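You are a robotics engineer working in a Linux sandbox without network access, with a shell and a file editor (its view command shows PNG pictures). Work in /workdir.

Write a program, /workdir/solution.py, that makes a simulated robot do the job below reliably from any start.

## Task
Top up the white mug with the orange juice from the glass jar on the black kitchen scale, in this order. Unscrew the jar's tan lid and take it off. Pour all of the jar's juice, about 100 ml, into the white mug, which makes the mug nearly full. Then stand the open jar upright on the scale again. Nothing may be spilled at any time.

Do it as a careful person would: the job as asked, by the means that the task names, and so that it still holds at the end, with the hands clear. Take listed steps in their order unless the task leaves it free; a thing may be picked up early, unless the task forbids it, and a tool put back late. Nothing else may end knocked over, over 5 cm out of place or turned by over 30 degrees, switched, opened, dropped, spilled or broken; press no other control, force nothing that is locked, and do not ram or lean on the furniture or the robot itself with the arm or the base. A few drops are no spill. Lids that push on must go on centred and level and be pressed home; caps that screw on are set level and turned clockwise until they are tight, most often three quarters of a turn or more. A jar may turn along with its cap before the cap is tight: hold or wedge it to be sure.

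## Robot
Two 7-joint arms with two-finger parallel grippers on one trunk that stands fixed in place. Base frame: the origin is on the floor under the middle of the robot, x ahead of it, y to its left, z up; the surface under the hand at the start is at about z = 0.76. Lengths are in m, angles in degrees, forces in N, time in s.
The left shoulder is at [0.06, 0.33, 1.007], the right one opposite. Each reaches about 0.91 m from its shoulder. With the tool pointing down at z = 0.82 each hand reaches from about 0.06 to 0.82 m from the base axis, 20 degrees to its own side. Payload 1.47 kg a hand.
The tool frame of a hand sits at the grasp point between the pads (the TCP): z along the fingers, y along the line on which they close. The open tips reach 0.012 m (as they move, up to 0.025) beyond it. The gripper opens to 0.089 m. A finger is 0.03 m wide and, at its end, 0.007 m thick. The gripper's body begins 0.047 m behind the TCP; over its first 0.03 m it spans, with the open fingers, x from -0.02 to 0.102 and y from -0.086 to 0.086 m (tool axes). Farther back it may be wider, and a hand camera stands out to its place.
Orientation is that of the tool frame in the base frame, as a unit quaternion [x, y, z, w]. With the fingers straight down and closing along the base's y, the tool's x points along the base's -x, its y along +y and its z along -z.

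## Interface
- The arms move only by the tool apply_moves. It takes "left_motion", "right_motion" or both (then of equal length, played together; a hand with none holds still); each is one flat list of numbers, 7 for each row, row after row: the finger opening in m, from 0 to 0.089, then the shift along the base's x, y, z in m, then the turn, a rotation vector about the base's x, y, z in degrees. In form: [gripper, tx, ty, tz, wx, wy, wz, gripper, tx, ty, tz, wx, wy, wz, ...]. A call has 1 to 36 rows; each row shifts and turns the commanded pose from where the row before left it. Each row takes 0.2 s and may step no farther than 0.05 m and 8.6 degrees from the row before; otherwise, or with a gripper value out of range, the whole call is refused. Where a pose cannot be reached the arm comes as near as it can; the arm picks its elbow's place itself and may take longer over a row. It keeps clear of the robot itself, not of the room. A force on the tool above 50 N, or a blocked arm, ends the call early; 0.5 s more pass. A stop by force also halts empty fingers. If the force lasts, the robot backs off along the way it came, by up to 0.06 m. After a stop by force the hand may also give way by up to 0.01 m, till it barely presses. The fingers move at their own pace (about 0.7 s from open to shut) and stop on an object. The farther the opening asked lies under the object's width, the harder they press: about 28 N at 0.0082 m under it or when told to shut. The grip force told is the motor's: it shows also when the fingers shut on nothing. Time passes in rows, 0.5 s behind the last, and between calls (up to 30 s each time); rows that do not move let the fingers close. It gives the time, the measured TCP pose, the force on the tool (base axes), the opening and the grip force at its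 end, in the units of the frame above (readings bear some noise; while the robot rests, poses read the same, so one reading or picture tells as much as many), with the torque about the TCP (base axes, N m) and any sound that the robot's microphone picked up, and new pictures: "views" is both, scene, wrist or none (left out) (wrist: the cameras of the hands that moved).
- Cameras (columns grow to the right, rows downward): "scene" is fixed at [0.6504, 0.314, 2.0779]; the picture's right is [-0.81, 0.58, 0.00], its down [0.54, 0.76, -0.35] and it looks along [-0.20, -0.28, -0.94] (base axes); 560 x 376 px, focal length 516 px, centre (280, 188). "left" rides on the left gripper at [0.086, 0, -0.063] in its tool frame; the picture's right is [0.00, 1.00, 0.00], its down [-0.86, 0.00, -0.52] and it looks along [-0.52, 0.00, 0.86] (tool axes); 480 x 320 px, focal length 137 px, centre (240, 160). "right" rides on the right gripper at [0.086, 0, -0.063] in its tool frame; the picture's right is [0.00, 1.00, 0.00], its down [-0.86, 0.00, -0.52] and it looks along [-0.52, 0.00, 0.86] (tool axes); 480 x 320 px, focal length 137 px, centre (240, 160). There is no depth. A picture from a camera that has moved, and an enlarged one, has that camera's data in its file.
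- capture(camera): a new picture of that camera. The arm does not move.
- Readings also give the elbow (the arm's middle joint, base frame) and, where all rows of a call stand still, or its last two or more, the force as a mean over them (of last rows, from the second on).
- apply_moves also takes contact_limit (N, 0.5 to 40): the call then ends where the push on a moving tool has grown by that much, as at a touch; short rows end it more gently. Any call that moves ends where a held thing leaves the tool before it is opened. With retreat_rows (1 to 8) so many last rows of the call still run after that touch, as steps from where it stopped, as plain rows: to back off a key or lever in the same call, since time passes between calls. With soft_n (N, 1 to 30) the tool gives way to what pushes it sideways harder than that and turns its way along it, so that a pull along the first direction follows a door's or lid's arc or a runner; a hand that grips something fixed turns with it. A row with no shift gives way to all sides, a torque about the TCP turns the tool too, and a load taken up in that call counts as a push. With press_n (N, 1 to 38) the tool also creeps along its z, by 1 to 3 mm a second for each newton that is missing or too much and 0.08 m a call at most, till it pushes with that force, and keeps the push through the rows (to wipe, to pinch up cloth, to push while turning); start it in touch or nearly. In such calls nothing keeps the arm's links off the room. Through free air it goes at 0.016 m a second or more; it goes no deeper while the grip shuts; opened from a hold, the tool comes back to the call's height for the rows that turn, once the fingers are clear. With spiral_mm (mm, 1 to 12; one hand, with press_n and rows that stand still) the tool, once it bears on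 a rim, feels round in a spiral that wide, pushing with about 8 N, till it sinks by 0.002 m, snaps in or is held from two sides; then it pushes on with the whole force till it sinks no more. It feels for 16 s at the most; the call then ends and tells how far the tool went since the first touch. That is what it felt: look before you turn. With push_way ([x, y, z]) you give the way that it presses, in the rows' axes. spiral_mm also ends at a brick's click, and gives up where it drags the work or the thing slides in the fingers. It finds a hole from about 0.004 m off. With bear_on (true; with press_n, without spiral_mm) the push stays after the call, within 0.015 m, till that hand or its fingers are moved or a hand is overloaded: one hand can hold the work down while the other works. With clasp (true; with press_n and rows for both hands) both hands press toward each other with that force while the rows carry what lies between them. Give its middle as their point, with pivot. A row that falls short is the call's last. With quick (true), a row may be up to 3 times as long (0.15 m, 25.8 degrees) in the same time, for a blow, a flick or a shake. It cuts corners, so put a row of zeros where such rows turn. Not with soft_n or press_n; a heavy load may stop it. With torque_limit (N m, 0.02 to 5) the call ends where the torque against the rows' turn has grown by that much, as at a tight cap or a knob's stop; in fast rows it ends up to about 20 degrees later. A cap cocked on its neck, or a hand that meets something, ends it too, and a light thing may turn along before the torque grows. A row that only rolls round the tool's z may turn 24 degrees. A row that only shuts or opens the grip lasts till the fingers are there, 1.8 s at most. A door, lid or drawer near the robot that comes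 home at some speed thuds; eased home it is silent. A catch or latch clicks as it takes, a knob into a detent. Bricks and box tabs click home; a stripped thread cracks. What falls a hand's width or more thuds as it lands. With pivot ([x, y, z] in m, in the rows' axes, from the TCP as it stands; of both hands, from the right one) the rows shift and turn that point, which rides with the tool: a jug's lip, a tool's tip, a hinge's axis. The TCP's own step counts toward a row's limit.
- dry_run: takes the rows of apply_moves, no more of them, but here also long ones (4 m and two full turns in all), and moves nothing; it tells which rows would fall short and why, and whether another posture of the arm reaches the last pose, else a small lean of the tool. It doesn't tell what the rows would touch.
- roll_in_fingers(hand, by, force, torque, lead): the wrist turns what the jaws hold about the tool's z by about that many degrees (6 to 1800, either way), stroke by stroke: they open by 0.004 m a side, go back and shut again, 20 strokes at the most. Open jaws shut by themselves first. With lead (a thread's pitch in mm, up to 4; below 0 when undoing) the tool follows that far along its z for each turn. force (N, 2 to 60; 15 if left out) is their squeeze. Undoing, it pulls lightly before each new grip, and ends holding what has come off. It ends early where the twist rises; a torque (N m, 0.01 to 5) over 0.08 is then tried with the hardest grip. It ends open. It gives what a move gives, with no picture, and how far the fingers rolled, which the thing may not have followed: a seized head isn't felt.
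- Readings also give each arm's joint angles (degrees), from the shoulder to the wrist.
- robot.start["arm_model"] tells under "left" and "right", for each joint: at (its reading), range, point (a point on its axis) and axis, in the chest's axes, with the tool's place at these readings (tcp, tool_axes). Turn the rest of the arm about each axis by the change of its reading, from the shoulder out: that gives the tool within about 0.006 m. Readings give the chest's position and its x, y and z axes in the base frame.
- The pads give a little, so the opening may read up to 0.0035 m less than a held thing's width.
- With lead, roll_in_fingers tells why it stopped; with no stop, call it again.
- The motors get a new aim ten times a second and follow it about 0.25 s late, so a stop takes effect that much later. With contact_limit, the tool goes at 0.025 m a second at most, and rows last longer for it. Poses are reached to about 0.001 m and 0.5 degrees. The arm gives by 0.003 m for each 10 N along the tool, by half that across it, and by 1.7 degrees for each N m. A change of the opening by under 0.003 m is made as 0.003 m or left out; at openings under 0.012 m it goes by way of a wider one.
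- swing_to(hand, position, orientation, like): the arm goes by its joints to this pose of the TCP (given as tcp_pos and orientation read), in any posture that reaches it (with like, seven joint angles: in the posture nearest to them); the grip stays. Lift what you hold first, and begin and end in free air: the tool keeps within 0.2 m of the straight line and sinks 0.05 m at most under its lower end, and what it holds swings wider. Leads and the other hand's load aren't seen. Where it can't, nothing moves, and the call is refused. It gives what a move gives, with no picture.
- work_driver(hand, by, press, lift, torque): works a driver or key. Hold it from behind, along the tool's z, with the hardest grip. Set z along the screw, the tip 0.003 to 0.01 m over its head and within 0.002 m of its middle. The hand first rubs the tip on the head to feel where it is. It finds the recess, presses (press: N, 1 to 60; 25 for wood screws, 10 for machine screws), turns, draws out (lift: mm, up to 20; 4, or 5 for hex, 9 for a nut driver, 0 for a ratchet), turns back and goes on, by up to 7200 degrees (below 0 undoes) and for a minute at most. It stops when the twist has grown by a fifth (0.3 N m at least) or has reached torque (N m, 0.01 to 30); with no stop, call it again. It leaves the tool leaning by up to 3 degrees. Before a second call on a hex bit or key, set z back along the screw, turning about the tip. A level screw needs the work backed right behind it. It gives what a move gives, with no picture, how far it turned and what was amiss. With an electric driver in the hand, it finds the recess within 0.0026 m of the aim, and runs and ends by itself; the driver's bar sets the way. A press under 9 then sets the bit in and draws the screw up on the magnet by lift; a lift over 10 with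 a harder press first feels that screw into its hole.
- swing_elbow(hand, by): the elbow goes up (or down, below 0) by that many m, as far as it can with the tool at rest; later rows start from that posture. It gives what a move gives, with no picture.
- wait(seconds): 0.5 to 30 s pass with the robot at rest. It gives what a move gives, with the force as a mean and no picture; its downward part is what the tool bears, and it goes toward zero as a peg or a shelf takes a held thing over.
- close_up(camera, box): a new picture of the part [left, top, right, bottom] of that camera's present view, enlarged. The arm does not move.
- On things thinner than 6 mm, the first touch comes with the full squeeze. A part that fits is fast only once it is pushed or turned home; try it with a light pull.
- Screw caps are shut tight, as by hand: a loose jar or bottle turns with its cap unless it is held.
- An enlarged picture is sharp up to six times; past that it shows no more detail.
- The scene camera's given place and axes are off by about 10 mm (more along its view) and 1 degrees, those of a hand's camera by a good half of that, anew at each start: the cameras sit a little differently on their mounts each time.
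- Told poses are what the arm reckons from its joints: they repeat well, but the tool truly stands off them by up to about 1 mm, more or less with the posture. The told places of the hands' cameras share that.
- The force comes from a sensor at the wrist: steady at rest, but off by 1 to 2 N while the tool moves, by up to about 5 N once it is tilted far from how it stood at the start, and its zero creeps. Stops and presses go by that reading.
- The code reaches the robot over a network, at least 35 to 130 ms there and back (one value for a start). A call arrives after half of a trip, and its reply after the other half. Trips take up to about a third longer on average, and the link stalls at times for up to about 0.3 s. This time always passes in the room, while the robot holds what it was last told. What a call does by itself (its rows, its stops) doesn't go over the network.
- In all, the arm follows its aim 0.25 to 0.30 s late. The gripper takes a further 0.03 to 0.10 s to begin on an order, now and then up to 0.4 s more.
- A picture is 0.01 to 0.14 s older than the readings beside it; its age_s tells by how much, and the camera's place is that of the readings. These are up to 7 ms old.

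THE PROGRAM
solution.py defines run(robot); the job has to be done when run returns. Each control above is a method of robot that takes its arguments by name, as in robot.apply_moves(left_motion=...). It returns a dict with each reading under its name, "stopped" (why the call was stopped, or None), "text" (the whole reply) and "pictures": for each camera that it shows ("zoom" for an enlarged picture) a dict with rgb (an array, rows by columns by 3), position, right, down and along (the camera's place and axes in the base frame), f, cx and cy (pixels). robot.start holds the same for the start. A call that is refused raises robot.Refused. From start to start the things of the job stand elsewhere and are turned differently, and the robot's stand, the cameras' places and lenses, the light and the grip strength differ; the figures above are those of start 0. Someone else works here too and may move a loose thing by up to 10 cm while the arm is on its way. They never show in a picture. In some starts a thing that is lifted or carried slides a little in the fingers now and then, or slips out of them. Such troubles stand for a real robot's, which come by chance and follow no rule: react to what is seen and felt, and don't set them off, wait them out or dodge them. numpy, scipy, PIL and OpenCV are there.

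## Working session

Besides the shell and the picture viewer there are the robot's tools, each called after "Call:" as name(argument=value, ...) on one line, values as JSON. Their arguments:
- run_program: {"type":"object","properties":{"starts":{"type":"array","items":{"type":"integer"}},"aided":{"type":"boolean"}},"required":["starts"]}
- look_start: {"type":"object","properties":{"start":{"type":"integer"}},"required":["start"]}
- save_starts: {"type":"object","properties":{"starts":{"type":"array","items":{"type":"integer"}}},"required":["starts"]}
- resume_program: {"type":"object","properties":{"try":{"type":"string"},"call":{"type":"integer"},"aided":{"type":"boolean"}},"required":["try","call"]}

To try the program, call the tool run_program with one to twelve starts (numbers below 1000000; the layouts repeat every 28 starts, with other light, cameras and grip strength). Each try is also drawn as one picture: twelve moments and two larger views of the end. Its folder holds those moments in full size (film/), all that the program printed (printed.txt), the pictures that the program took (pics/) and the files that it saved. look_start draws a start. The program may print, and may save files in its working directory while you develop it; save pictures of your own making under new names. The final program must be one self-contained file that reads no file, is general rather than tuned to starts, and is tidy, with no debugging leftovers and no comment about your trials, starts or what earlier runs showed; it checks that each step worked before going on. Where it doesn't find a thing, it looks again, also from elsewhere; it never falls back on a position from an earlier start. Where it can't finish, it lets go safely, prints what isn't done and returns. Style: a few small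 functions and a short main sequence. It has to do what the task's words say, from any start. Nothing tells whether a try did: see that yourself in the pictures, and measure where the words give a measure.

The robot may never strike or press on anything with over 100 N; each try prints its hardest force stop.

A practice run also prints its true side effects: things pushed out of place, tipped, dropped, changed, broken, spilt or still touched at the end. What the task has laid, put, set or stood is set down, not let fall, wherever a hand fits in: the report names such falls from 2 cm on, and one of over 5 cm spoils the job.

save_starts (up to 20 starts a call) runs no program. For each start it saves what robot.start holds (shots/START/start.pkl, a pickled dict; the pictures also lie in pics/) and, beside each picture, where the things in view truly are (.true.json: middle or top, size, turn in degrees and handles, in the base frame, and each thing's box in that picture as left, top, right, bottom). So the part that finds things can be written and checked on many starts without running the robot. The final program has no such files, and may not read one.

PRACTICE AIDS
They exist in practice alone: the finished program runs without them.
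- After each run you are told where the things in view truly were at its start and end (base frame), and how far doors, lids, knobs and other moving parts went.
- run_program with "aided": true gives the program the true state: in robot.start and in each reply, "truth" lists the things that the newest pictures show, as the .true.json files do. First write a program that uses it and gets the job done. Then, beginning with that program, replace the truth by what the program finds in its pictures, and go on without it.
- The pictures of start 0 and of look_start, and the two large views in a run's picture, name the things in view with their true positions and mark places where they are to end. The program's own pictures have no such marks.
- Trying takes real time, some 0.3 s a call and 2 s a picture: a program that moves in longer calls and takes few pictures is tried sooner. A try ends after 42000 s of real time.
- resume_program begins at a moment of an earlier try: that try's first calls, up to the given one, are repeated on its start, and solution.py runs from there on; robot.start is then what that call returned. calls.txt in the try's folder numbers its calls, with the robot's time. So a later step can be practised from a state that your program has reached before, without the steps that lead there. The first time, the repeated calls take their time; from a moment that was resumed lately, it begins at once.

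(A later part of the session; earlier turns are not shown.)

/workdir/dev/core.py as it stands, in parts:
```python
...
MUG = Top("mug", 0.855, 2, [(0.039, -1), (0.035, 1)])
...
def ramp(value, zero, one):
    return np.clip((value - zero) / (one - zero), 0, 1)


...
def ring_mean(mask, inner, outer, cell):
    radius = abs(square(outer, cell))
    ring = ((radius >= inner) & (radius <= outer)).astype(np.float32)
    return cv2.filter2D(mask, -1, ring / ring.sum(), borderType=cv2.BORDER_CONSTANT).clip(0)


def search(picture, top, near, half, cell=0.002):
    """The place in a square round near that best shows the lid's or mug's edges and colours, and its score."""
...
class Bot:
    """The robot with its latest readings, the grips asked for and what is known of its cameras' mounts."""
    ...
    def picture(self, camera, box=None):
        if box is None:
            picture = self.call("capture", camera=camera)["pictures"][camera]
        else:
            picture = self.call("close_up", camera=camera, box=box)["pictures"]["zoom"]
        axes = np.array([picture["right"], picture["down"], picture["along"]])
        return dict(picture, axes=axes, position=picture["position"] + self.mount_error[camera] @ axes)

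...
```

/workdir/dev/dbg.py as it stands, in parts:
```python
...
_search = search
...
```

```bash
cd /workdir && cat dev/core.py && cat dev/dbg.py && cat dev/mk.sh
```

```text
"""Top up the white mug with the juice from the jar on the scale.

The right hand holds the jar and pours, the left hand unscrews the lid.
A place on the table is a complex number x + iy; a pose is (position, rotation matrix).
"""
from collections import namedtuple

import cv2
import numpy as np
from scipy.spatial.transform import Rotation

# A round top: its height, the colour channel that shows it best, and its edges as
# (radius, +1 where it gets brighter outward or -1 where it gets darker).
Top = namedtuple("Top", "name z channel edges")
LID = Top("lid", 0.868, 1, [(0.035, -1)])
RIM = Top("jar", 0.852, 2, [(0.035, -1)])
MUG = Top("mug", 0.855, 2, [(0.039, -1), (0.035, 1)])
Sight = namedtuple("Sight", "place centre axes")

SHOULDER = {"left": 0.06 + 0.33j, "right": 0.06 - 0.33j}
HAND_CAMERA = np.array([0.086, 0.0, -0.063])
SIDE_GRASP_POSTURE = [50, 55, 0, 90, -140, 55, 160]
OPEN, SHUT = 0.089, 0.0
TABLE_Z, JAR_FLOOR_Z, JAR_RADIUS = 0.76, 0.783, 0.035
HOLD_Z, HOLD_PITCH, HOLD_SHORT = 0.822, 13, 0.003    # the right hand on the standing jar
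LID_GRASP_Z, LID_REST_Z = 0.876, 0.794               # the left hand on the lid: on the jar, on the table
LID_REACH = 0.69                                     # of the left hand, pointing down
CARRY = 0.115                                        # lift at which the jar clears the mug
MOST_SLIDE = 0.014                                   # of the jar in the fingers
LIP_SHORT = 0.006                                    # of the mug's middle
LIP_HEIGHT = ([0, 30, 40, 50, 60, 70, 90], [0.112, 0.074, 0.058, 0.046, 0.038, 0.031, 0.024])
READY_TILT, FULL_TILT = 30, 114


class Trouble(Exception):
    """A step did not work."""


# Geometry

def heading(yaw):
    return np.exp(1j * np.radians(yaw))


def bearing(hand, place):
    return np.angle(place - SHOULDER[hand], deg=True)


def at(place, z):
    return np.stack(np.broadcast_arrays(np.real(place), np.imag(place), z), -1)


def square(half, cell):
    steps = np.arange(-round(half / cell), round(half / cell) + 1) * cell
    return steps[:, None] + 1j * steps


def aim(yaw, pitch):
    """The tool pointing along yaw and down by pitch, its camera on top."""
    level = np.array([[0, 0, 1], [0, -1, 0], [1, 0, 0]])
    return Rotation.from_euler("ZY", [yaw, pitch], degrees=True).as_matrix() @ level


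def shifted(pose, sideways=0j, up=0.0):
    return pose[0] + at(sideways, up), pose[1]


def holding(jar, yaw, lift=0.0, back=0.0):
    """The right hand's pose round the upright jar."""
    return at(jar - (HOLD_SHORT + back) * heading(yaw), HOLD_Z + lift), aim(yaw, HOLD_PITCH)


def pouring(mug, style, tilt, slide):
    """The right hand's pose with the jar tilted and its lip over the mug."""
    yaw = bearing("right", mug) + style[0] + style[1] * tilt
    way = heading(yaw + style[2])
    tip = Rotation.from_rotvec(at(1j * way, 0) * tilt, degrees=True).as_matrix()
    position, rotation = holding(-complex(*slide[:2]) * heading(yaw), yaw, -slide[2])
    lip = at(mug - LIP_SHORT * way, MUG.z + np.interp(tilt, *LIP_HEIGHT))
    return lip + tip @ (position - at(JAR_RADIUS * way, RIM.z)), tip @ rotation


# Pictures

def project(picture, points):
    right, down, along = np.moveaxis((points - picture["position"]) @ picture["axes"].T, -1, 0)
    scale = picture["f"] / np.maximum(along, 1e-3)
    return picture["cx"] + scale * right, picture["cy"] + scale * down


def sample(picture, points):
    """What the picture shows at a grid of points in space."""
    columns, rows = (np.clip(p, -1, 9999).astype(np.float32) for p in project(picture, points))
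    return cv2.remap(picture["rgb"].astype(np.float32), columns, rows, cv2.INTER_LINEAR,
                     borderMode=cv2.BORDER_REPLICATE)


def ramp(value, zero, one):
    return np.clip((value - zero) / (one - zero), 0, 1)


def colours(rgb):
    """How far each pixel is tan, juice orange and white, each from 0 to 1."""
    r, g, b = np.moveaxis(np.log(rgb + 8), -1, 0)
    red, yellow, lit = r - g, g - b, ramp(rgb[..., 1], 55, 95)
    tan = lit * ramp(yellow, 0.12, 0.22) * ramp(yellow, 0.8, 0.62) * ramp(red, 0.42, 0.3)
    juice = ramp(rgb[..., 0], 70, 110) * ramp(yellow, 0.5, 0.8) * ramp(red, 0.75, 0.6)
    white = lit * ramp(yellow, 0.35, 0.22) * ramp(red, 0.35, 0.22)
    return tan, juice, white


def ring_mean(mask, inner, outer, cell):
    radius = abs(square(outer, cell))
    ring = ((radius >= inner) & (radius <= outer)).astype(np.float32)
    return cv2.filter2D(mask, -1, ring / ring.sum(), borderType=cv2.BORDER_CONSTANT).clip(0)


def search(picture, top, near, half, cell=0.002):
    """The place in a square round near that best shows the lid's or mug's edges and colours, and its score."""
    places = near + square(half, cell)
    rgb = sample(picture, at(places, top.z))
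    along_x, along_y = np.gradient(cv2.GaussianBlur(np.log(rgb[..., top.channel] + 30), (0, 0), 0.6), cell)
    score = 0
    for way in heading(np.arange(48) * 7.5):
        slope = (along_x + 1j * along_y) / way
        for radius, sign in top.edges:
            edge = np.maximum(sign * slope.real - abs(slope.imag), 0)
            shift = np.round(-radius * way / cell)
            score += np.roll(edge / (edge + 25), (int(shift.real), int(shift.imag)), (0, 1)) / 48
    tan, juice, white = colours(rgb)
    if top is LID:
        score *= ring_mean(tan, 0, 0.031, cell) / 2
    else:
        score *= np.sqrt(ring_mean(white, 0.035, 0.039, cell) * ring_mean(np.maximum(white, juice), 0, 0.035, cell))
        score *= 0.3 + 0.2 * ramp(ring_mean(juice, 0, 0.035, cell), 0, 0.1)
    return places.flat[score.argmax()], score.max()


def fit(picture, top, place):
    """Fit the top's circles to the picture, near that place and at any distance. None if they are not there."""
    centre, ways = at(place, top.z), at(heading(np.arange(72) * 5), 0)
    ray = centre - picture["position"]
    steps = np.mgrid[-3:4, -3:4, -3:4].reshape(3, -1).T @ np.array([[1, 0, 0], [0, 1, 0], ray / JAR_RADIUS]) / 3
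    brightness = np.log(picture["rgb"][..., top.channel] + 30.0)
    for reach in 0.008 * 0.5 ** np.arange(5):
        gap = max(reach / 2, 0.0005)
        blur = max(0.5, 0.6 * gap * picture["f"] / np.linalg.norm(ray))
        soft = dict(picture, rgb=cv2.GaussianBlur(brightness, (0, 0), blur))
        centres, score = centre + reach * steps, 0
        for radius, sign in top.edges:
            outside, inside = (sample(soft, centres[:, None] + (radius + g) * ways) for g in (gap, -gap))
            edge = np.maximum(sign * (outside - inside), 0)
            score += (edge / (edge + 0.1)).mean(1) / len(top.edges)
        centre = centres[score.argmax()]
    ray = centre - picture["position"]
    level = centre + ray * (top.z - centre[2]) / ray[2]
    return Sight(complex(*level[:2]), centre, picture["axes"]) if score.max() > 0.48 else None


# The robot

class Bot:
    """The robot with its latest readings, the grips asked for and what is known of its cameras' mounts."""

    def __init__(self, robot):
        self.robot, self.readings = robot, dict(robot.start)
        self.opening = {"left": OPEN, "right": OPEN}
        self.mount_error = {camera: np.zeros(3) for camera in ("scene", "left", "right")}
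        self.home = self.seat = None    # where the jar stood at first, and where it was put down last
        self.yaw = None                 # of the right hand on the standing jar

    def call(self, control, **arguments):
        reply = getattr(self.robot, control)(**arguments)
        self.readings.update(reply)
        return reply

    def pose(self, hand):
        rotation = Rotation.from_quat(self.readings[hand + "_orientation"]).as_matrix()
        return np.array(self.readings[hand + "_tcp_pos"]), rotation

    def rows(self, hand, poses, step, degrees):
        rows, last = [], self.pose(hand)
        for pose in poses:
            shift, turn = pose[0] - last[0], Rotation.from_matrix(pose[1] @ last[1].T).as_rotvec(degrees=True)
            count = int(max(np.linalg.norm(shift) / step, np.linalg.norm(turn) / degrees)) + 1
            rows += [[self.opening[hand], *shift / count, *turn / count]] * count
            last = pose
        return np.array(rows)

    def attempt(self, hand, *poses, step=0.045, degrees=8.55, **options):
        """Move through the poses; tells why the hand was stopped, if it was."""
        rows = self.rows(hand, poses, step, degrees)
        for first in range(0, len(rows), 36):
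            motion = {hand + "_motion": rows[first:first + 36].ravel().tolist()}
            stopped = self.call("apply_moves", **motion, **options)["stopped"]
            if stopped:
                return stopped
        return None

    def move(self, hand, *poses, **options):
        stopped = self.attempt(hand, *poses, **options)
        if stopped or np.linalg.norm(self.pose(hand)[0] - poses[-1][0]) > 0.01:
            raise Trouble(f"the {hand} hand did not arrive: {stopped or 'out of reach'}")

    def touches(self, hand, pose, newtons, step=0.004):
        """Go gently to the pose; tells whether something was met on the way."""
        return bool(self.attempt(hand, pose, step=step, contact_limit=newtons))

    def reaches(self, hand, poses):
        motion = {hand + "_motion": self.rows(hand, poses, 1.0, 90).ravel().tolist()}
        return "every row is in reach" in self.robot.dry_run(**motion)["text"]

    def grip(self, hand, opening):
        self.opening[hand] = opening
        self.call("apply_moves", **{hand + "_motion": [opening] + [0.0] * 6})

    def holds(self, hand):
        """Whether the hand is shut on something as wide as the jar and its lid."""
        return self.opening[hand] == SHUT and abs(self.readings[hand + "_width"] - 2 * JAR_RADIUS) < 0.006

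    def picture(self, camera, box=None):
        if box is None:
            picture = self.call("capture", camera=camera)["pictures"][camera]
        else:
            picture = self.call("close_up", camera=camera, box=box)["pictures"]["zoom"]
        axes = np.array([picture["right"], picture["down"], picture["along"]])
        return dict(picture, axes=axes, position=picture["position"] + self.mount_error[camera] @ axes)

    def look(self, camera, top, near=0.65 + 0j, half=0.6):
        """This camera's sight of the lid or the mug, or None."""
        picture = self.picture(camera)
        place, score = search(picture, top, near, half)
        if score < 0.2:
            return None
        columns, rows = project(picture, at(place + square(0.05, 0.05), top.z))
        height, width = picture["rgb"].shape[:2]
        box = np.clip([columns.min(), rows.min(), columns.max(), rows.max()], 0, [width, height] * 2)
        return fit(self.picture(camera, box.tolist()), top, place)

    def calibrate(self, camera, sight, true_centre):
        self.mount_error[camera] += sight.axes @ (true_centre - sight.centre)


# Finding things

def park_left(bot):
    bot.move("left", (at(0.42 + 0.42j, 1.12), aim(-60, 90)))


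def find(bot, top):
    """The rough place of the lid or the mug; the left camera looks from elsewhere if need be."""
    for camera in ("scene", "right", "left"):
        sight = bot.look(camera, top)
        if sight:
            return sight.place
    for place, yaw in ((0.5 + 0.25j, -15), (0.5 + 0.1j, -45)):
        bot.move("left", (at(place, 1.2), aim(yaw, 55)))
        sight = bot.look("left", top)
        park_left(bot)
        if sight:
            return sight.place
    raise Trouble(f"the {top.name} is not to be seen")


def look_down_on_lid(bot, near, yaw, height):
    rotation = aim(yaw, 59)
    bot.move("left", (at(near, LID.z + height) - rotation @ HAND_CAMERA, rotation))
    return bot.look("left", LID, near, 0.2)


def survey_jar(bot):
    """The jar's exact place. Two looks with the hand turned cancel the error of the camera's mount."""
    for _ in range(3):
        first = look_down_on_lid(bot, find(bot, LID), -55, 0.21)
        second = first and look_down_on_lid(bot, first.place, 35, 0.21)
        if second and abs(second.place - first.place) < 0.025:
            jar = (complex(*first.centre[:2]) * 1j - complex(*second.centre[:2])) / (1j - 1)
            bot.calibrate("left", second, at(jar, LID.z))
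            return jar
        park_left(bot)
    raise Trouble("the jar's place could not be measured")


def bare_spot(bot, jar):
    """The plainest patch of table left of the scale, as the left camera sees it."""
    picture, liked = bot.picture("left"), jar - 0.05 + 0.195j
    spots = (liked + 0.015j + square(0.03, 0.015)).ravel()
    patches = np.log(sample(picture, at(spots[:, None] + square(0.055, 0.005).ravel(), TABLE_Z)) + 30)
    oddness = abs(patches - np.median(patches, (0, 1))).max(2).clip(0.3).mean(1)
    return spots[np.argmin(oddness + 0.05 * abs(spots - liked))]


def view_of_held_jar(bot):
    """The right camera's picture, placed as if the hand held the jar standing at the origin."""
    picture, (position, rotation), upright = bot.picture("right"), bot.pose("right"), holding(0j, 0)
    turn = rotation @ upright[1].T
    return dict(picture, position=(picture["position"] - position) @ turn + upright[0], axes=picture["axes"] @ turn)


def shows_juice(view):
    return colours(sample(view, at(square(0.018, 0.002), JAR_FLOOR_Z)))[1].mean() > 0.2


def jar_slide(bot):
    """How far the open jar has slid in the fingers (ahead, left, up), or None if it is no longer held well."""
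    rim = bot.holds("right") and fit(view_of_held_jar(bot), RIM, 0j)
    if rim and np.linalg.norm(rim.centre - at(0j, RIM.z)) < MOST_SLIDE:
        return rim.centre - at(0j, RIM.z)
    return None


# Taking and putting down

def grasp_yaw(jar, mug):
    """A yaw that suits the right wrist and keeps the knuckles off the mug and its handle."""
    yaws = bearing("right", jar) - np.arange(25, 51, 5)
    flank = np.array([-0.02 - 0.06j, -0.058 - 0.086j, -0.1 - 0.055j, -0.15 - 0.05j])
    gaps = abs(jar + heading(yaws)[:, None] * flank - mug).min(1)
    return yaws[np.argmax(gaps.clip(0, 0.09))]


def close_on_jar(bot, jar, yaw):
    if not bot.touches("right", holding(jar, yaw), 6):
        bot.grip("right", SHUT)
    return bot.holds("right")


def take_jar(bot):
    """Close the right hand round the jar where it stands. Gives a free spot for the lid."""
    for _ in range(3):
        jar = survey_jar(bot)
        spot = bare_spot(bot, jar)
        park_left(bot)
        sight = bot.look("scene", LID, jar, 0.12)
        if sight:
            bot.calibrate("scene", sight, at(jar, LID.z))
        yaw = grasp_yaw(jar, find(bot, MUG))
        position, rotation = holding(jar, yaw, 0.12, 0.1)
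        bot.call("swing_to", hand="right", position=position.tolist(), like=SIDE_GRASP_POSTURE,
                 orientation=Rotation.from_matrix(rotation).as_quat().tolist())
        sight = bot.look("right", LID, jar, 0.12)
        if sight and abs(sight.place - jar) < 0.02:
            bot.move("right", holding(jar, yaw, 0.075, 0.008))
            if close_on_jar(bot, jar, yaw):
                bot.home, bot.seat, bot.yaw = jar, jar, yaw
                return spot
            bot.grip("right", OPEN)
            bot.move("right", holding(jar, yaw, 0.075, 0.008))
        bot.move("right", holding(jar - 0.15j, yaw, 0.2, 0.12))
    raise Trouble("the jar could not be grasped")


def set_down(bot, hand, pose):
    """Lower what the hand holds toward the pose until it is borne from below, then open."""
    for _ in range(4):
        before = bot.pose(hand)[0][2]
        touched = bot.touches(hand, shifted(pose, up=-0.004), 3.5, step=0.003)
        height = bot.pose(hand)[0][2]
        if not touched or height < pose[0][2] + 0.003 or height > before - 0.002:
            break
    bot.grip(hand, OPEN)


def stand_jar(bot, place):
    """Stand the jar at the place on the scale and open the hand."""
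    if bot.holds("right") and bot.pose("right")[0][2] > HOLD_Z + 0.06:
        bot.attempt("right", holding(place, bot.yaw, CARRY), holding(place, bot.yaw, 0.045), step=0.035, degrees=6)
    if bot.holds("right"):
        bot.seat = place
        set_down(bot, "right", holding(place, bot.yaw))
    elif abs(complex(*bot.pose("right")[0][:2]) - place) < 0.09 and bot.pose("right")[0][2] < HOLD_Z + 0.06:
        bot.grip("right", OPEN)
    else:
        raise Trouble("the jar fell out of the fingers")


def regrasp(bot, place):
    stand_jar(bot, place)
    bot.seat = complex(*bot.pose("right")[0][:2]) + HOLD_SHORT * heading(bot.yaw)
    if not close_on_jar(bot, bot.seat, bot.yaw):
        raise Trouble("the jar could not be grasped again")


# The lid

def bring_in_reach(bot):
    """Where the left hand cannot reach the lid, stand the jar nearer to it on the scale."""
    too_far = abs(bot.home - SHOULDER["left"]) - LID_REACH
    if too_far > 0:
        nearer = bot.home + min(1.1 * too_far, 0.075) * heading(142)
        bot.attempt("right", holding(bot.home, bot.yaw, 0.008), holding(nearer, bot.yaw, 0.008), step=0.012)
        regrasp(bot, nearer)


def unscrew_lid(bot):
    """Turn the lid back by a full turn, slowly so that the pads do not skid, and draw it off."""
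    sight = look_down_on_lid(bot, bot.seat, bot.yaw, 0.25)
    if not sight or abs(sight.place - bot.seat) > 0.012:
        raise Trouble("the lid is not where the right hand holds the jar")
    start, end = ((at(sight.place, LID_GRASP_Z), aim(bot.yaw + turn, 90)) for turn in (-36, 36))
    bot.move("left", shifted(start, up=0.09), shifted(start, up=0.035))
    if bot.touches("left", start, 8):
        raise Trouble("the left hand met something above the lid")
    for stroke in range(5):
        if stroke:
            bot.grip("left", 0.084)
            bot.move("left", start)
        bot.grip("left", SHUT)
        if not bot.holds("left"):
            raise Trouble("the left hand found no lid")
        bot.move("left", end, degrees=2.05)
    bot.attempt("left", shifted(end, up=0.028), step=0.001)
    return bot.holds("left") and bot.readings["left_wrist_force"][2] > -5


def take_lid_off(bot, spot):
    """Take the lid off and lay it on the spot; the open jar's rim then calibrates the right camera."""
    rest = at(spot, LID_REST_Z), aim(0, 90)
    for _ in range(3):
        if unscrew_lid(bot):
            aside = shifted(bot.pose("left"), 0.1j * heading(bot.yaw))
            bot.attempt("left", aside, shifted(rest, up=0.05), shifted(rest, up=0.015), step=0.03)
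            if bot.holds("left"):
                set_down(bot, "left", rest)
            else:
                print("The lid slipped out of the fingers.")
        bot.grip("left", OPEN)
        bot.move("left", (at(complex(*bot.pose("left")[0][:2]), 0.98), bot.pose("left")[1]))
        park_left(bot)
        view = view_of_held_jar(bot)
        rim = fit(view, RIM, 0j)
        if rim and shows_juice(view):
            bot.calibrate("right", rim, at(0j, RIM.z))
            return
        regrasp(bot, bot.seat)
    raise Trouble("the lid does not come off")


# The pour

def pouring_style(bot, mug):
    """A (yaw from the mug's bearing, yaw per degree of tilt, side of the lip) that the arm can follow."""
    for style in [(-25, gain, side) for side in (45, 55) for gain in (0.15, 0.3, 0.45)]:
        tilts = np.linspace(0, FULL_TILT + 4, 12)
        if bot.reaches("right", [pouring(mug, style, tilt, np.zeros(3)) for tilt in tilts]):
            return style
    raise Trouble("the mug is out of reach")


def lift_jar(bot):
    """Lift the jar, at first only a little to see that the grasp holds. Gives its slide."""
    for _ in range(4):
        bot.attempt("right", holding(bot.seat, bot.yaw, 0.03), step=0.008)
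        slide = jar_slide(bot)
        if slide is not None:
            bot.move("right", holding(bot.seat, bot.yaw, CARRY), step=0.03)
            return slide
        regrasp(bot, bot.seat)
    raise Trouble("the jar does not stay in the fingers")


def bring_to_mug(bot):
    """Bring the jar up to the mug, ready to pour, with a close look at both. Gives the pour's poses."""
    for _ in range(4):
        mug = find(bot, MUG)
        slide = lift_jar(bot)
        style = pouring_style(bot, mug)
        back = -0.07 * heading(bearing("right", mug) + style[0] + style[2])
        upright = shifted(pouring(mug, style, 0, slide), back)
        bot.move("right", upright, shifted(pouring(mug, style, READY_TILT, slide), back, 0.03), step=0.03, degrees=6)
        sight, slide = bot.look("right", MUG, mug, 0.2), jar_slide(bot)
        if sight and slide is not None:
            style = style if abs(sight.place - mug) < 0.03 else pouring_style(bot, sight.place)
            poses = [pouring(sight.place, style, tilt, slide) for tilt in np.linspace(READY_TILT, FULL_TILT, 12)]
            return [shifted(pouring(sight.place, style, 0, slide), up=0.01)] + poses
        bot.move("right", upright, degrees=6)
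        regrasp(bot, bot.seat)
    raise Trouble("the jar could not be brought to the mug safely")


def pour(bot):
    """Tip the jar in one brisk sweep, so that the juice leaves the lip instead of running down the glass."""
    upright, ready, *sweep = bring_to_mug(bot)
    bot.move("right", shifted(ready, up=0.015), ready, step=0.02)
    bot.move("right", *sweep)
    bot.call("wait", seconds=2)
    bot.move("right", *sweep[-2::-1], ready, upright)
    bot.move("right", holding(bot.home, bot.yaw, CARRY))
    if shows_juice(view_of_held_jar(bot)):
        raise Trouble("there is juice left in the jar")


def withdraw(bot):
    bot.move("right", holding(bot.seat, bot.yaw, 0.075, 0.008), holding(bot.seat, bot.yaw, 0.18, 0.1), step=0.02)


def let_go(bot):
    """Put down what is still held and take both hands up."""
    for hand in ("left", "right"):
        position, rotation = bot.pose(hand)
        try:
            if hand == "right" and bot.holds(hand):
                if position[2] > HOLD_Z + 0.06:
                    bot.attempt(hand, (at(complex(*position[:2]), HOLD_Z + CARRY + 0.03), rotation))
                stand_jar(bot, bot.home if position[2] > HOLD_Z + 0.06 else bot.seat)
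            elif bot.holds(hand):
                set_down(bot, hand, (at(complex(*position[:2]), LID_REST_Z), rotation))
            bot.grip(hand, OPEN)
            position, rotation = bot.pose(hand)
            bot.attempt(hand, (at(complex(*position[:2]), max(position[2], 1.0)), rotation), step=0.02)
            if hand == "left":
                park_left(bot)
        except (Trouble, bot.robot.Refused) as trouble:
            print(f"The {hand} hand could not let go properly: {trouble}.")


def run(robot):
    bot = Bot(robot)
    to_do = ["take the lid off", "pour the juice", "stand the jar on the scale"]
    try:
        park_left(bot)
        lid_spot = take_jar(bot)
        bring_in_reach(bot)
        take_lid_off(bot, lid_spot)
        to_do.pop(0)
        pour(bot)
        to_do.pop(0)
        stand_jar(bot, bot.home)
        withdraw(bot)
    except (Trouble, robot.Refused) as trouble:
        print(f"Not done: {', '.join(to_do)} ({trouble}).")
        let_go(bot)


# ---- development wrapper ----
np.set_printoptions(precision=4, suppress=True, linewidth=200)
_log = open('log.txt', 'w')
def _p(*a): print(*a, file=_log); _log.flush()
_call = Bot.call
def _call2(self, control, **k):
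    t = self.readings['clock']; r = _call(self, control, **k)
    if control in ('apply_moves', 'swing_to', 'wait'):
        for h in ('left', 'right'):
            if h + '_motion' in k or k.get('hand') == h or (control == 'wait' and h == 'right'):
                n = self.readings
                _p('%.1f' % n['clock'], control[:5], h[0], len(k.get(h + '_motion', [])) // 7, '%.1fs' % (n['clock'] - t), n[h + '_tcp_pos'], 'F', n[h + '_wrist_force'], 'T', n[h + '_torque'], 'w', n[h + '_width'], n[h + '_gripper_force'], np.round(n[h + '_joint angles']).astype(int).tolist(), r.get('heard') or '', r['stopped'] or '')
    if r.get('heard') and r['heard'] != 'pop': print('heard', r['heard'], 'at', r['clock'])
    return r
Bot.call = _call2
_search = search
def search(picture, top, near, half):
    p, s = _search(picture, top, near, half); _p('   search', top.name, '%.4f %.4f score %.2f' % (p.real, p.imag, s)); return p, s
_fit = fit
def fit(picture, top, place):
    r = _fit(picture, top, place); _p('   fit', top.name, r and (np.round(r.place, 4), r.centre)); return r
_look = Bot.look
def _look2(self, camera, top, *a):
    _p('  look', camera, top.name); return _look(self, camera, top, *a)
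Bot.look = _look2
def _wrap(name, loud=None):
    f = globals()[name]
    def g(*a, **k):
        _p('>>', name); r = f(*a, **k); _p('<<', name, r if name != 'bring_to_mug' else '')
        if loud: print(loud(r), end='; ')
        return r
    globals()[name] = g
for _n in ('take_jar', 'bare_spot', 'set_down', 'bring_in_reach', 'unscrew_lid', 'take_lid_off', 'pour', 'stand_jar', 'pouring_style', 'grasp_yaw', 'find', 'bring_to_mug', 'shows_juice', 'let_go'): _wrap(_n)
_wrap('survey_jar', lambda r: 'jar %.4f %.4f' % (r.real, r.imag))
_wrap('jar_slide', lambda r: 'slide %s' % (None if r is None else np.round(r * 1e3).astype(int).tolist()))
_wrap('regrasp', lambda r: 'REGRASP')
_run = run
def run(robot):
    _run(robot)
    b = Bot(robot)
    pic = b.picture('scene'); p, s = _search(pic, MUG, .65 + 0j, .6)
    c, r = project(pic, at(p + square(.08, .08), .82)); H, W = pic['rgb'].shape[:2]
    z = b.picture('scene', np.clip([c.min(), r.min(), c.max(), r.max()], 0, [W, H] * 2).tolist()); cv2.imwrite('end_mug.png', z['rgb'][:, :, ::-1])
cd /workdir; cat dev/core.py dev/dbg.py > solution.py
```

```bash
cd /workdir && python - <<'E'
s=open('dev/core.py').read()
s=s.replace('''def search(picture, top, near, half, cell=0.002):
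    """The place in a square round near that best shows the lid's or mug's edges and colours, and its score."""''','''def search(picture, top, near, half, jar, cell=0.002):
    """The place in a square round near that best shows the lid's or mug's edges and colours, and its score.

    The open jar looks like the mug, so its place, if known, is left out.
    """''')
s=s.replace('''        score *= 0.3 + 0.2 * ramp(ring_mean(juice, 0, 0.035, cell), 0, 0.1)
''','''        score *= 0.3 + 0.2 * ramp(ring_mean(juice, 0, 0.035, cell), 0, 0.1)
        score *= jar is None or abs(places - jar) > 0.07
''')
s=s.replace("search(picture, top, near, half)\n","search(picture, top, near, half, self.seat)\n")
open('dev/core.py','w').write(s)
s=open('dev/dbg.py').read()
s=s.replace("def search(picture, top, near, half):\n    p, s = _search(picture, top, near, half);","def search(picture, top, near, half, jar):\n    p, s = _search(picture, top, near, half, jar);")
s=s.replace("    b = Bot(robot)\n    pic = b.picture('scene'); p, s = _search(pic, MUG, .65 + 0j, .6)","    b = Bot(robot)\n    pic = b.picture('scene'); p, s = _search(pic, MUG, .65 + 0j, .6, _B[0].seat)")
s=s.replace("_run = run\n","_B = []\n_init = Bot.__init__\ndef _init2(self, robot): _init(self, robot); _B.append(self)\nBot.__init__ = _init2\n_run = run\n")
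open('dev/dbg.py','w').write(s)
E
bash dev/mk.sh; python -c "import ast;ast.parse(open('solution.py').read())"
```

```text
(no output)
```

Call:
run_program(starts=[8,26,6,3])

```text
start 8: the program ran to its end; ended at 144 s after 73 calls; force stops 0; side effects: none; picture: runs/025_start8/film.png
truly, at the start (base frame, m): frosted glass jar middle [0.628, 0.15, 0.815], turned -90.0 degrees; mug middle [0.52, -0.229, 0.807], turned 65.0 degrees; kitchen scale pan top [0.628, 0.15, 0.778], turned -90.0 degrees; lid middle [0.628, 0.15, 0.855], turned -90.0 degrees; kitchen scale tare button middle [0.524, 0.095, 0.779], slid to -0.0 (shut 0.0, open 0.002)
truly, at the end (base frame, m): frosted glass jar middle [0.63, 0.149, 0.815], turned -88.0 degrees; mug middle [0.52, -0.229, 0.807], turned 65.0 degrees; kitchen scale pan top [0.628, 0.15, 0.778], turned -90.0 degrees; kitchen scale tare button middle [0.524, 0.095, 0.779], slid to -0.0 (shut 0.0, open 0.002); kitchen scale middle [0.61, 0.15, 0.769], turned -90.0 degrees; lid middle [0.578, 0.337, 0.773], turned -167.0 degrees; cross screwdriver middle [0.75, 0.02, 0.775], turned -96.0 degrees; marker pen middle [0.83, 0.15, 0.769], turned -10.0 degrees; steel nut middle [0.85, -0.01, 0.764], turned -59.0 degrees; hook bin middle [0.87, 0.275, 0.822], turned -90.0 degrees; steel washer middle [0.83, -0.08, 0.761], turned -33.0 degrees; test box switch middle [0.759, -0.2, 0.812], turned to -12.0 degrees (shut -12.0, open 12.0); steel washer middle [0.885, 0.02, 0.761], turned -81.0 degrees
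truly, parts that move: kitchen scale tare button slides from 0 (shut) to 2 (open) mm: -0 at the start, -0 to -0 on the way, -0 at the end; test box switch turns from -12 (shut) to 12 (open) degrees: -12 at the start, -12 to -12 on the way, -12 at the end; black test button slides from 0 (shut) to 2 (open) mm: -0 at the start, -0 to -0 on the way, -0 at the end; red reset button slides from 0 (shut) to 2 (open) mm: -0 at the start, -0 to -0 on the way, -0 at the end; front test outlet slides from 0 (shut) to 0 (open) mm: -0 at the start, -0 to -0 on the way, -0 at the end; rear test outlet slides from 0 (shut) to 0 (open) mm: -0 at the start, -0 to -0 on the way, -0 at the end
jar 0.6270 0.1491; The lid slipped out of the fingers.
slide [0, 0, 0]; slide [0, 0, 0];

start 26: the program ran to its end; ended at 53 s after 39 calls; force stops 0; side effects: none; picture: runs/025_start26/film.png
truly, at the start (base frame, m): frosted glass jar middle [0.778, 0.05, 0.815], turned -90.0 degrees; mug middle [0.77, -0.135, 0.807], turned -109.0 degrees; kitchen scale pan top [0.778, 0.05, 0.778], turned -90.0 degrees
truly, at the end (base frame, m): mug middle [0.77, -0.135, 0.807], turned -109.0 degrees; kitchen scale pan top [0.778, 0.05, 0.778], turned -90.0 degrees; lid middle [0.72, 0.097, 0.855], turned -90.0 degrees; kitchen scale middle [0.76, 0.05, 0.769], turned -90.0 degrees; kitchen scale tare button middle [0.674, -0.005, 0.779], slid to -0.0 (shut 0.0, open 0.002); cross screwdriver middle [0.9, -0.08, 0.775], turned -96.0 degrees; marker pen middle [0.98, 0.05, 0.769], turned -10.0 degrees; hook bin middle [1.02, 0.175, 0.822], turned -90.0 degrees; steel nut middle [1.0, -0.11, 0.764], turned -59.0 degrees; steel washer middle [1.035, -0.08, 0.761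], turned -81.0 degrees
truly, parts that move: kitchen scale tare button slides from 0 (shut) to 2 (open) mm: -0 at the start, -0 to -0 on the way, -0 at the end; black test button slides from 0 (shut) to 2 (open) mm: -0 at the start, -0 to -0 on the way, -0 at the end; test box switch turns from -12 (shut) to 12 (open) degrees: -12 at the start, -12 to -12 on the way, -12 at the end
jar 0.7781 0.0499; REGRASP; Not done: take the lid off, pour the juice, stand the jar on the scale (the left hand did not arrive: out of reach).

start 6: the program ran to its end; ended at 160 s after 80 calls; force stops 0; side effects: none; picture: runs/025_start6/film.png
truly, at the start (base frame, m): frosted glass jar middle [0.778, 0.1, 0.815], turned -90.0 degrees; mug middle [0.783, -0.285, 0.807], turned -126.0 degrees; kitchen scale pan top [0.778, 0.1, 0.778], turned -90.0 degrees
truly, at the end (base frame, m): frosted glass jar middle [0.773, 0.1, 0.815], turned -71.0 degrees; mug middle [0.783, -0.285, 0.807], turned -126.0 degrees; kitchen scale pan top [0.778, 0.1, 0.778], turned -90.0 degrees; kitchen scale tare button middle [0.674, 0.045, 0.779], slid to -0.0 (shut 0.0, open 0.002); kitchen scale middle [0.76, 0.1, 0.769], turned -90.0 degrees; lid middle [0.722, 0.293, 0.773], turned 146.0 degrees; cross screwdriver middle [0.9, -0.03, 0.775], turned -96.0 degrees; marker pen middle [0.98, 0.1, 0.769], turned -10.0 degrees; hook bin middle [1.02, 0.225, 0.822], turned -90.0 degrees; steel nut middle [1.0, -0.06, 0.764], turned -59.0 degrees; steel washer middle [0.98, -0.13, 0.761], turned -33.0 degrees; steel washer middle [1.035, -0.03, 0.761], turned -81.0 degrees
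truly, parts that move: kitchen scale tare button slides from 0 (shut) to 2 (open) mm: -0 at the start, -0 to -0 on the way, -0 at the end; test box switch turns from -12 (shut) to 12 (open) degrees: -12 at the start, -12 to -12 on the way, -12 at the end; black test button slides from 0 (shut) to 2 (open) mm: -0 at the start, -0 to -0 on the way, -0 at the end; front test outlet slides from 0 (shut) to 0 (open) mm: -0 at the start, -0 to -0 on the way, -0 at the end; red reset button slides from 0 (shut) to 2 (open) mm: -0 at the start, -0 to -0 on the way, -0 at the end; rear test outlet slides from 0 (shut) to 0 (open) mm: -0 at the start, -0 to -0 on the way, -0 at the end
jar 0.7778 0.1011; REGRASP; heard snap at 69.1
slide [0, 0, 0]; slide [0, 0, 0];

start 3: the program ran to its end; ended at 7 s after 8 calls; force stops 0; side effects: none; picture: runs/025_start3/film.png
truly, at the start (base frame, m): frosted glass jar middle [0.678, 0.2, 0.815], turned -90.0 degrees; mug middle [0.607, 0.037, 0.807], turned 85.0 degrees; kitchen scale pan top [0.678, 0.2, 0.778], turned -90.0 degrees; lid middle [0.678, 0.2, 0.855], turned -90.0 degrees
truly, at the end (base frame, m): frosted glass jar middle [0.678, 0.2, 0.815], turned -90.0 degrees; mug middle [0.607, 0.037, 0.807], turned 85.0 degrees; kitchen scale pan top [0.678, 0.2, 0.778], turned -90.0 degrees; lid middle [0.678, 0.2, 0.855], turned -90.0 degrees
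Not done: take the lid off, pour the juice, stand the jar on the scale (the left hand did not arrive: out of reach).
The left hand could not let go properly: the left hand did not arrive: out of reach.
```

```bash
cd /workdir; echo; cat runs/025_start3/log.txt; echo; cat runs/025_start26/log.txt | cut -c1-230
```

```text
2.8 apply l 15 2.8s [0.4366, 0.4231, 1.1274] F [-0.3, 0.4, 0.0] T [-0.06, -0.05, 0.0] w 0.089 0.1 [-156, -90, 24, 97, 75, 155, 175]  
>> let_go
3.6 apply l 1 0.8s [0.4364, 0.4229, 1.1277] F [0.0, 0.4, 0.0] T [-0.05, -0.01, 0.0] w 0.089 0.0 [-156, -90, 24, 97, 75, 155, 175]  
4.4 apply l 1 0.8s [0.4364, 0.4229, 1.1277] F [-0.1, 0.3, -0.2] T [-0.04, -0.02, 0.0] w 0.089 0.1 [-156, -90, 24, 97, 75, 155, 175]  
5.2 apply l 5 0.8s [0.4364, 0.4229, 1.1277] F [0.1, 0.3, 0.0] T [-0.04, 0.01, 0.0] w 0.089 0.1 [-156, -90, 24, 97, 75, 155, 175]  
6.0 apply r 1 0.8s [0.3189, -0.0283, 1.1715] F [0.4, -0.1, 0.0] T [0.0, 0.06, 0.0] w 0.089 0.1 [44, -12, 5, 96, 1, 96, -132]  
6.8 apply r 1 0.8s [0.3189, -0.0283, 1.1715] F [0.6, 0.0, 0.1] T [-0.02, 0.1, 0.0] w 0.089 0.0 [44, -12, 5, 96, 1, 96, -132]  
<< let_go None

3.6 apply l 15 3.6s [0.4197, 0.4206, 1.1187] F [-0.1, 0.1, -0.1] T [-0.02, -0.04, 0.0] w 0.0888 0.2 [13, -22, -21, 112, -8, 89, -67]  
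>> take_jar
>> survey_jar
>> find
  look scene lid
   search lid 0.7860 0.0400 score 0.44
   fit lid (np.complex128(0.7865+0.0408j), array([0.7867, 0.0405, 0.8639]))
<< find (0.7864976303317537+0.04082938388625593j)
7.7 apply l 12 4.1s [0.7632, 0.0755, 0.9814] F [0.0, 0.1, -0.3] T [-0.04, -0.02, 0.0] w 0.0888 0.1 [20, 40, -7, 67, 31, 52, -54]  
  look left lid
   search lid 0.7805 0.0488 score 0.42
   fit lid (np.complex128(0.7789+0.0498j), array([0.7786, 0.0501, 0.8589]))
11.7 apply l 11 4.0s [0.745, 0.0253, 0.9781] F [0.0, 0.1, 0.1] T [-0.04, 0.0, -0.01] w 0.0888 0.0 [48, 61, -47, 40, 14, 72, 59]  
  look left lid
   search lid 0.7789 0.0518 score 0.42
   fit lid (np.complex128(0.7779+0.0503j), array([0.7779, 0.0504, 0.859 ]))
<< survey_jar (0.778074433536448+0.04989564319566692j)
>> bare_spot
<< bare_spot (0.728074433536448+0.24489564319566692j)
15.1 apply l 12 3.4s [0.4197, 0.42, 1.1191] F [-0.2, 0.0, 0.0] T [0.0, -0.02, 0.01] w 0.0888 0.0 [63, -41, -50, 110, -30, 98, -44]  
  look scene lid
   search lid 0.7861 0.0399 score 0.44
   fit lid (np.complex128(0.7866+0.0409j), array([0.7868, 0.0406, 0.8639]))
>> find
  look scene mug
   search mug 0.7780 -0.1200 score 0.64
   fit mug (np.complex128(0.7771-0.1193j), array([ 0.7759, -0.1125,  0.88  ]))
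<< find (0.7771421568627451-0.11931372549019607j)
>> grasp_yaw
<< grasp_yaw 2.8809766970979993
21.9 swing r 0 6.8s [0.6748, 0.0447, 0.942] F [-1.2, 0.1, 0.1] T [-0.07, -0.01, -0.05] w 0.0888 0.0 [35, 31, 5, 102, -124, 44, 140]  
  look right lid
   search lid 0.7821 0.0439 score 0.35
   fit lid (np.complex128(0.78+0.0426j), array([0.7892, 0.0427, 0.8573]))
23.4 apply r 3 1.5s [0.7675, 0.0492, 0.8965] F [-1.0, 0.0, -0.3] T [-0.07, -0.04, -0.03] w 0.0888 0.1 [30, 50, 4, 78, -125, 38, 136]  
27.8 apply r 19 4.4s [0.775, 0.0498, 0.823] F [-1.1, 0.2, 0.1] T [-0.07, 0.02, -0.05] w 0.0888 0.0 [31, 60, 4, 72, -130, 41, 141]  
29.5 apply r 1 1.7s [0.775, 0.0497, 0.823] F [-0.7, 0.3, 0.7] T [0.01, 0.07, -0.1] w 0.0697 28.0 [31, 60, 4, 72, -130, 41, 141]  
<< take_jar (0.728074433536448+0.24489564319566692j)
>> bring_in_reach
31.8 apply r 8 2.3s [0.7167, 0.095, 0.8298] F [-0.6, 0.2, -3.1] T [-0.07, 0.06, -0.06] w 0.0697 27.9 [36, 55, 6, 80, -126, 48, 140]  
>> regrasp
>> stand_jar
>> set_down
33.4 apply r 4 1.6s [0.7167, 0.0961, 0.8234] F [-0.6, 0.3, -2.1] T [-0.09, 0.01, -0.05] w 0.0697 27.7 [36, 56, 6, 80, -126, 48, 141]  stopped in row 4 (right hand): the force on the tool changed by as much as was asked; the comman
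34.4 apply r 1 1.0s [0.716, 0.0962, 0.823] F [-0.9, 0.4, 0.0] T [-0.07, 0.0, -0.08] w 0.0888 0.1 [36, 56, 6, 80, -126, 48, 141]  
<< set_down None
<< stand_jar None
35.1 apply r 1 0.7s [0.7161, 0.096, 0.8223] F [-0.4, 0.3, 0.0] T [-0.07, 0.02, -0.07] w 0.0888 0.0 [36, 56, 6, 80, -126, 48, 141]  
37.0 apply r 1 1.9s [0.7161, 0.0961, 0.8223] F [-0.8, 0.4, -0.1] T [-0.1, -0.06, -0.03] w 0.0697 27.9 [36, 56, 6, 80, -126, 48, 141]  
<< regrasp None
<< bring_in_reach None
>> take_lid_off
>> unscrew_lid
39.8 apply l 10 2.8s [0.6771, 0.0942, 1.0191] F [-0.3, 0.0, -0.1] T [-0.01, -0.05, -0.01] w 0.0888 0.1 [70, 27, -55, 98, 13, 38, 18]  
  look left lid
   search lid 0.7210 0.0984 score 0.44
   fit lid (np.complex128(0.72+0.0969j), array([0.72  , 0.0969, 0.8668]))
41.9 apply l 8 2.1s [0.7181, 0.0969, 0.9695] F [-0.2, -0.1, 0.0] T [0.03, 0.0, 0.01] w 0.0888 0.1 [26, 61, -29, 25, 25, 94, -17]  
>> let_go
42.7 apply l 1 0.8s [0.7181, 0.0969, 0.9693] F [0.1, 0.0, 0.0] T [0.0, 0.01, 0.0] w 0.0888 0.1 [26, 61, -29, 25, 25, 94, -17]  
43.5 apply l 2 0.8s [0.7157, 0.0968, 0.9759] F [-0.1, -0.1, 0.0] T [0.0, -0.01, 0.0] w 0.0888 0.0 [24, 58, -17, 28, 15, 93, -15]  
47.3 apply l 11 3.8s [0.4206, 0.4194, 1.121] F [-0.1, 0.1, 0.0] T [-0.03, -0.01, -0.01] w 0.0888 0.1 [18, -22, -25, 111, -9, 89, -65]  
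>> stand_jar
>> set_down
48.5 apply r 2 1.2s [0.7163, 0.0962, 0.8223] F [-0.4, 0.6, 0.2] T [-0.05, 0.07, -0.02] w 0.0697 27.7 [36, 56, 6, 80, -126, 48, 141]  stopped in row 2 (right hand): the force on the tool changed by as much as was asked; the command
49.5 apply r 1 1.0s [0.7162, 0.0962, 0.8222] F [-0.7, 0.1, 0.2] T [-0.06, 0.03, -0.05] w 0.0888 0.1 [36, 56, 6, 80, -126, 48, 141]  
<< set_down None
<< stand_jar None
50.3 apply r 1 0.8s [0.7163, 0.0962, 0.8223] F [-0.7, 0.0, 0.3] T [-0.06, 0.05, -0.03] w 0.0888 0.1 [36, 56, 6, 80, -126, 48, 141]  
52.8 apply r 9 2.5s [0.7162, 0.0957, 0.9993] F [-1.2, 0.2, 0.0] T [-0.06, -0.02, -0.06] w 0.0888 0.1 [33, 38, 9, 84, -113, 41, 123]  
<< let_go None
```

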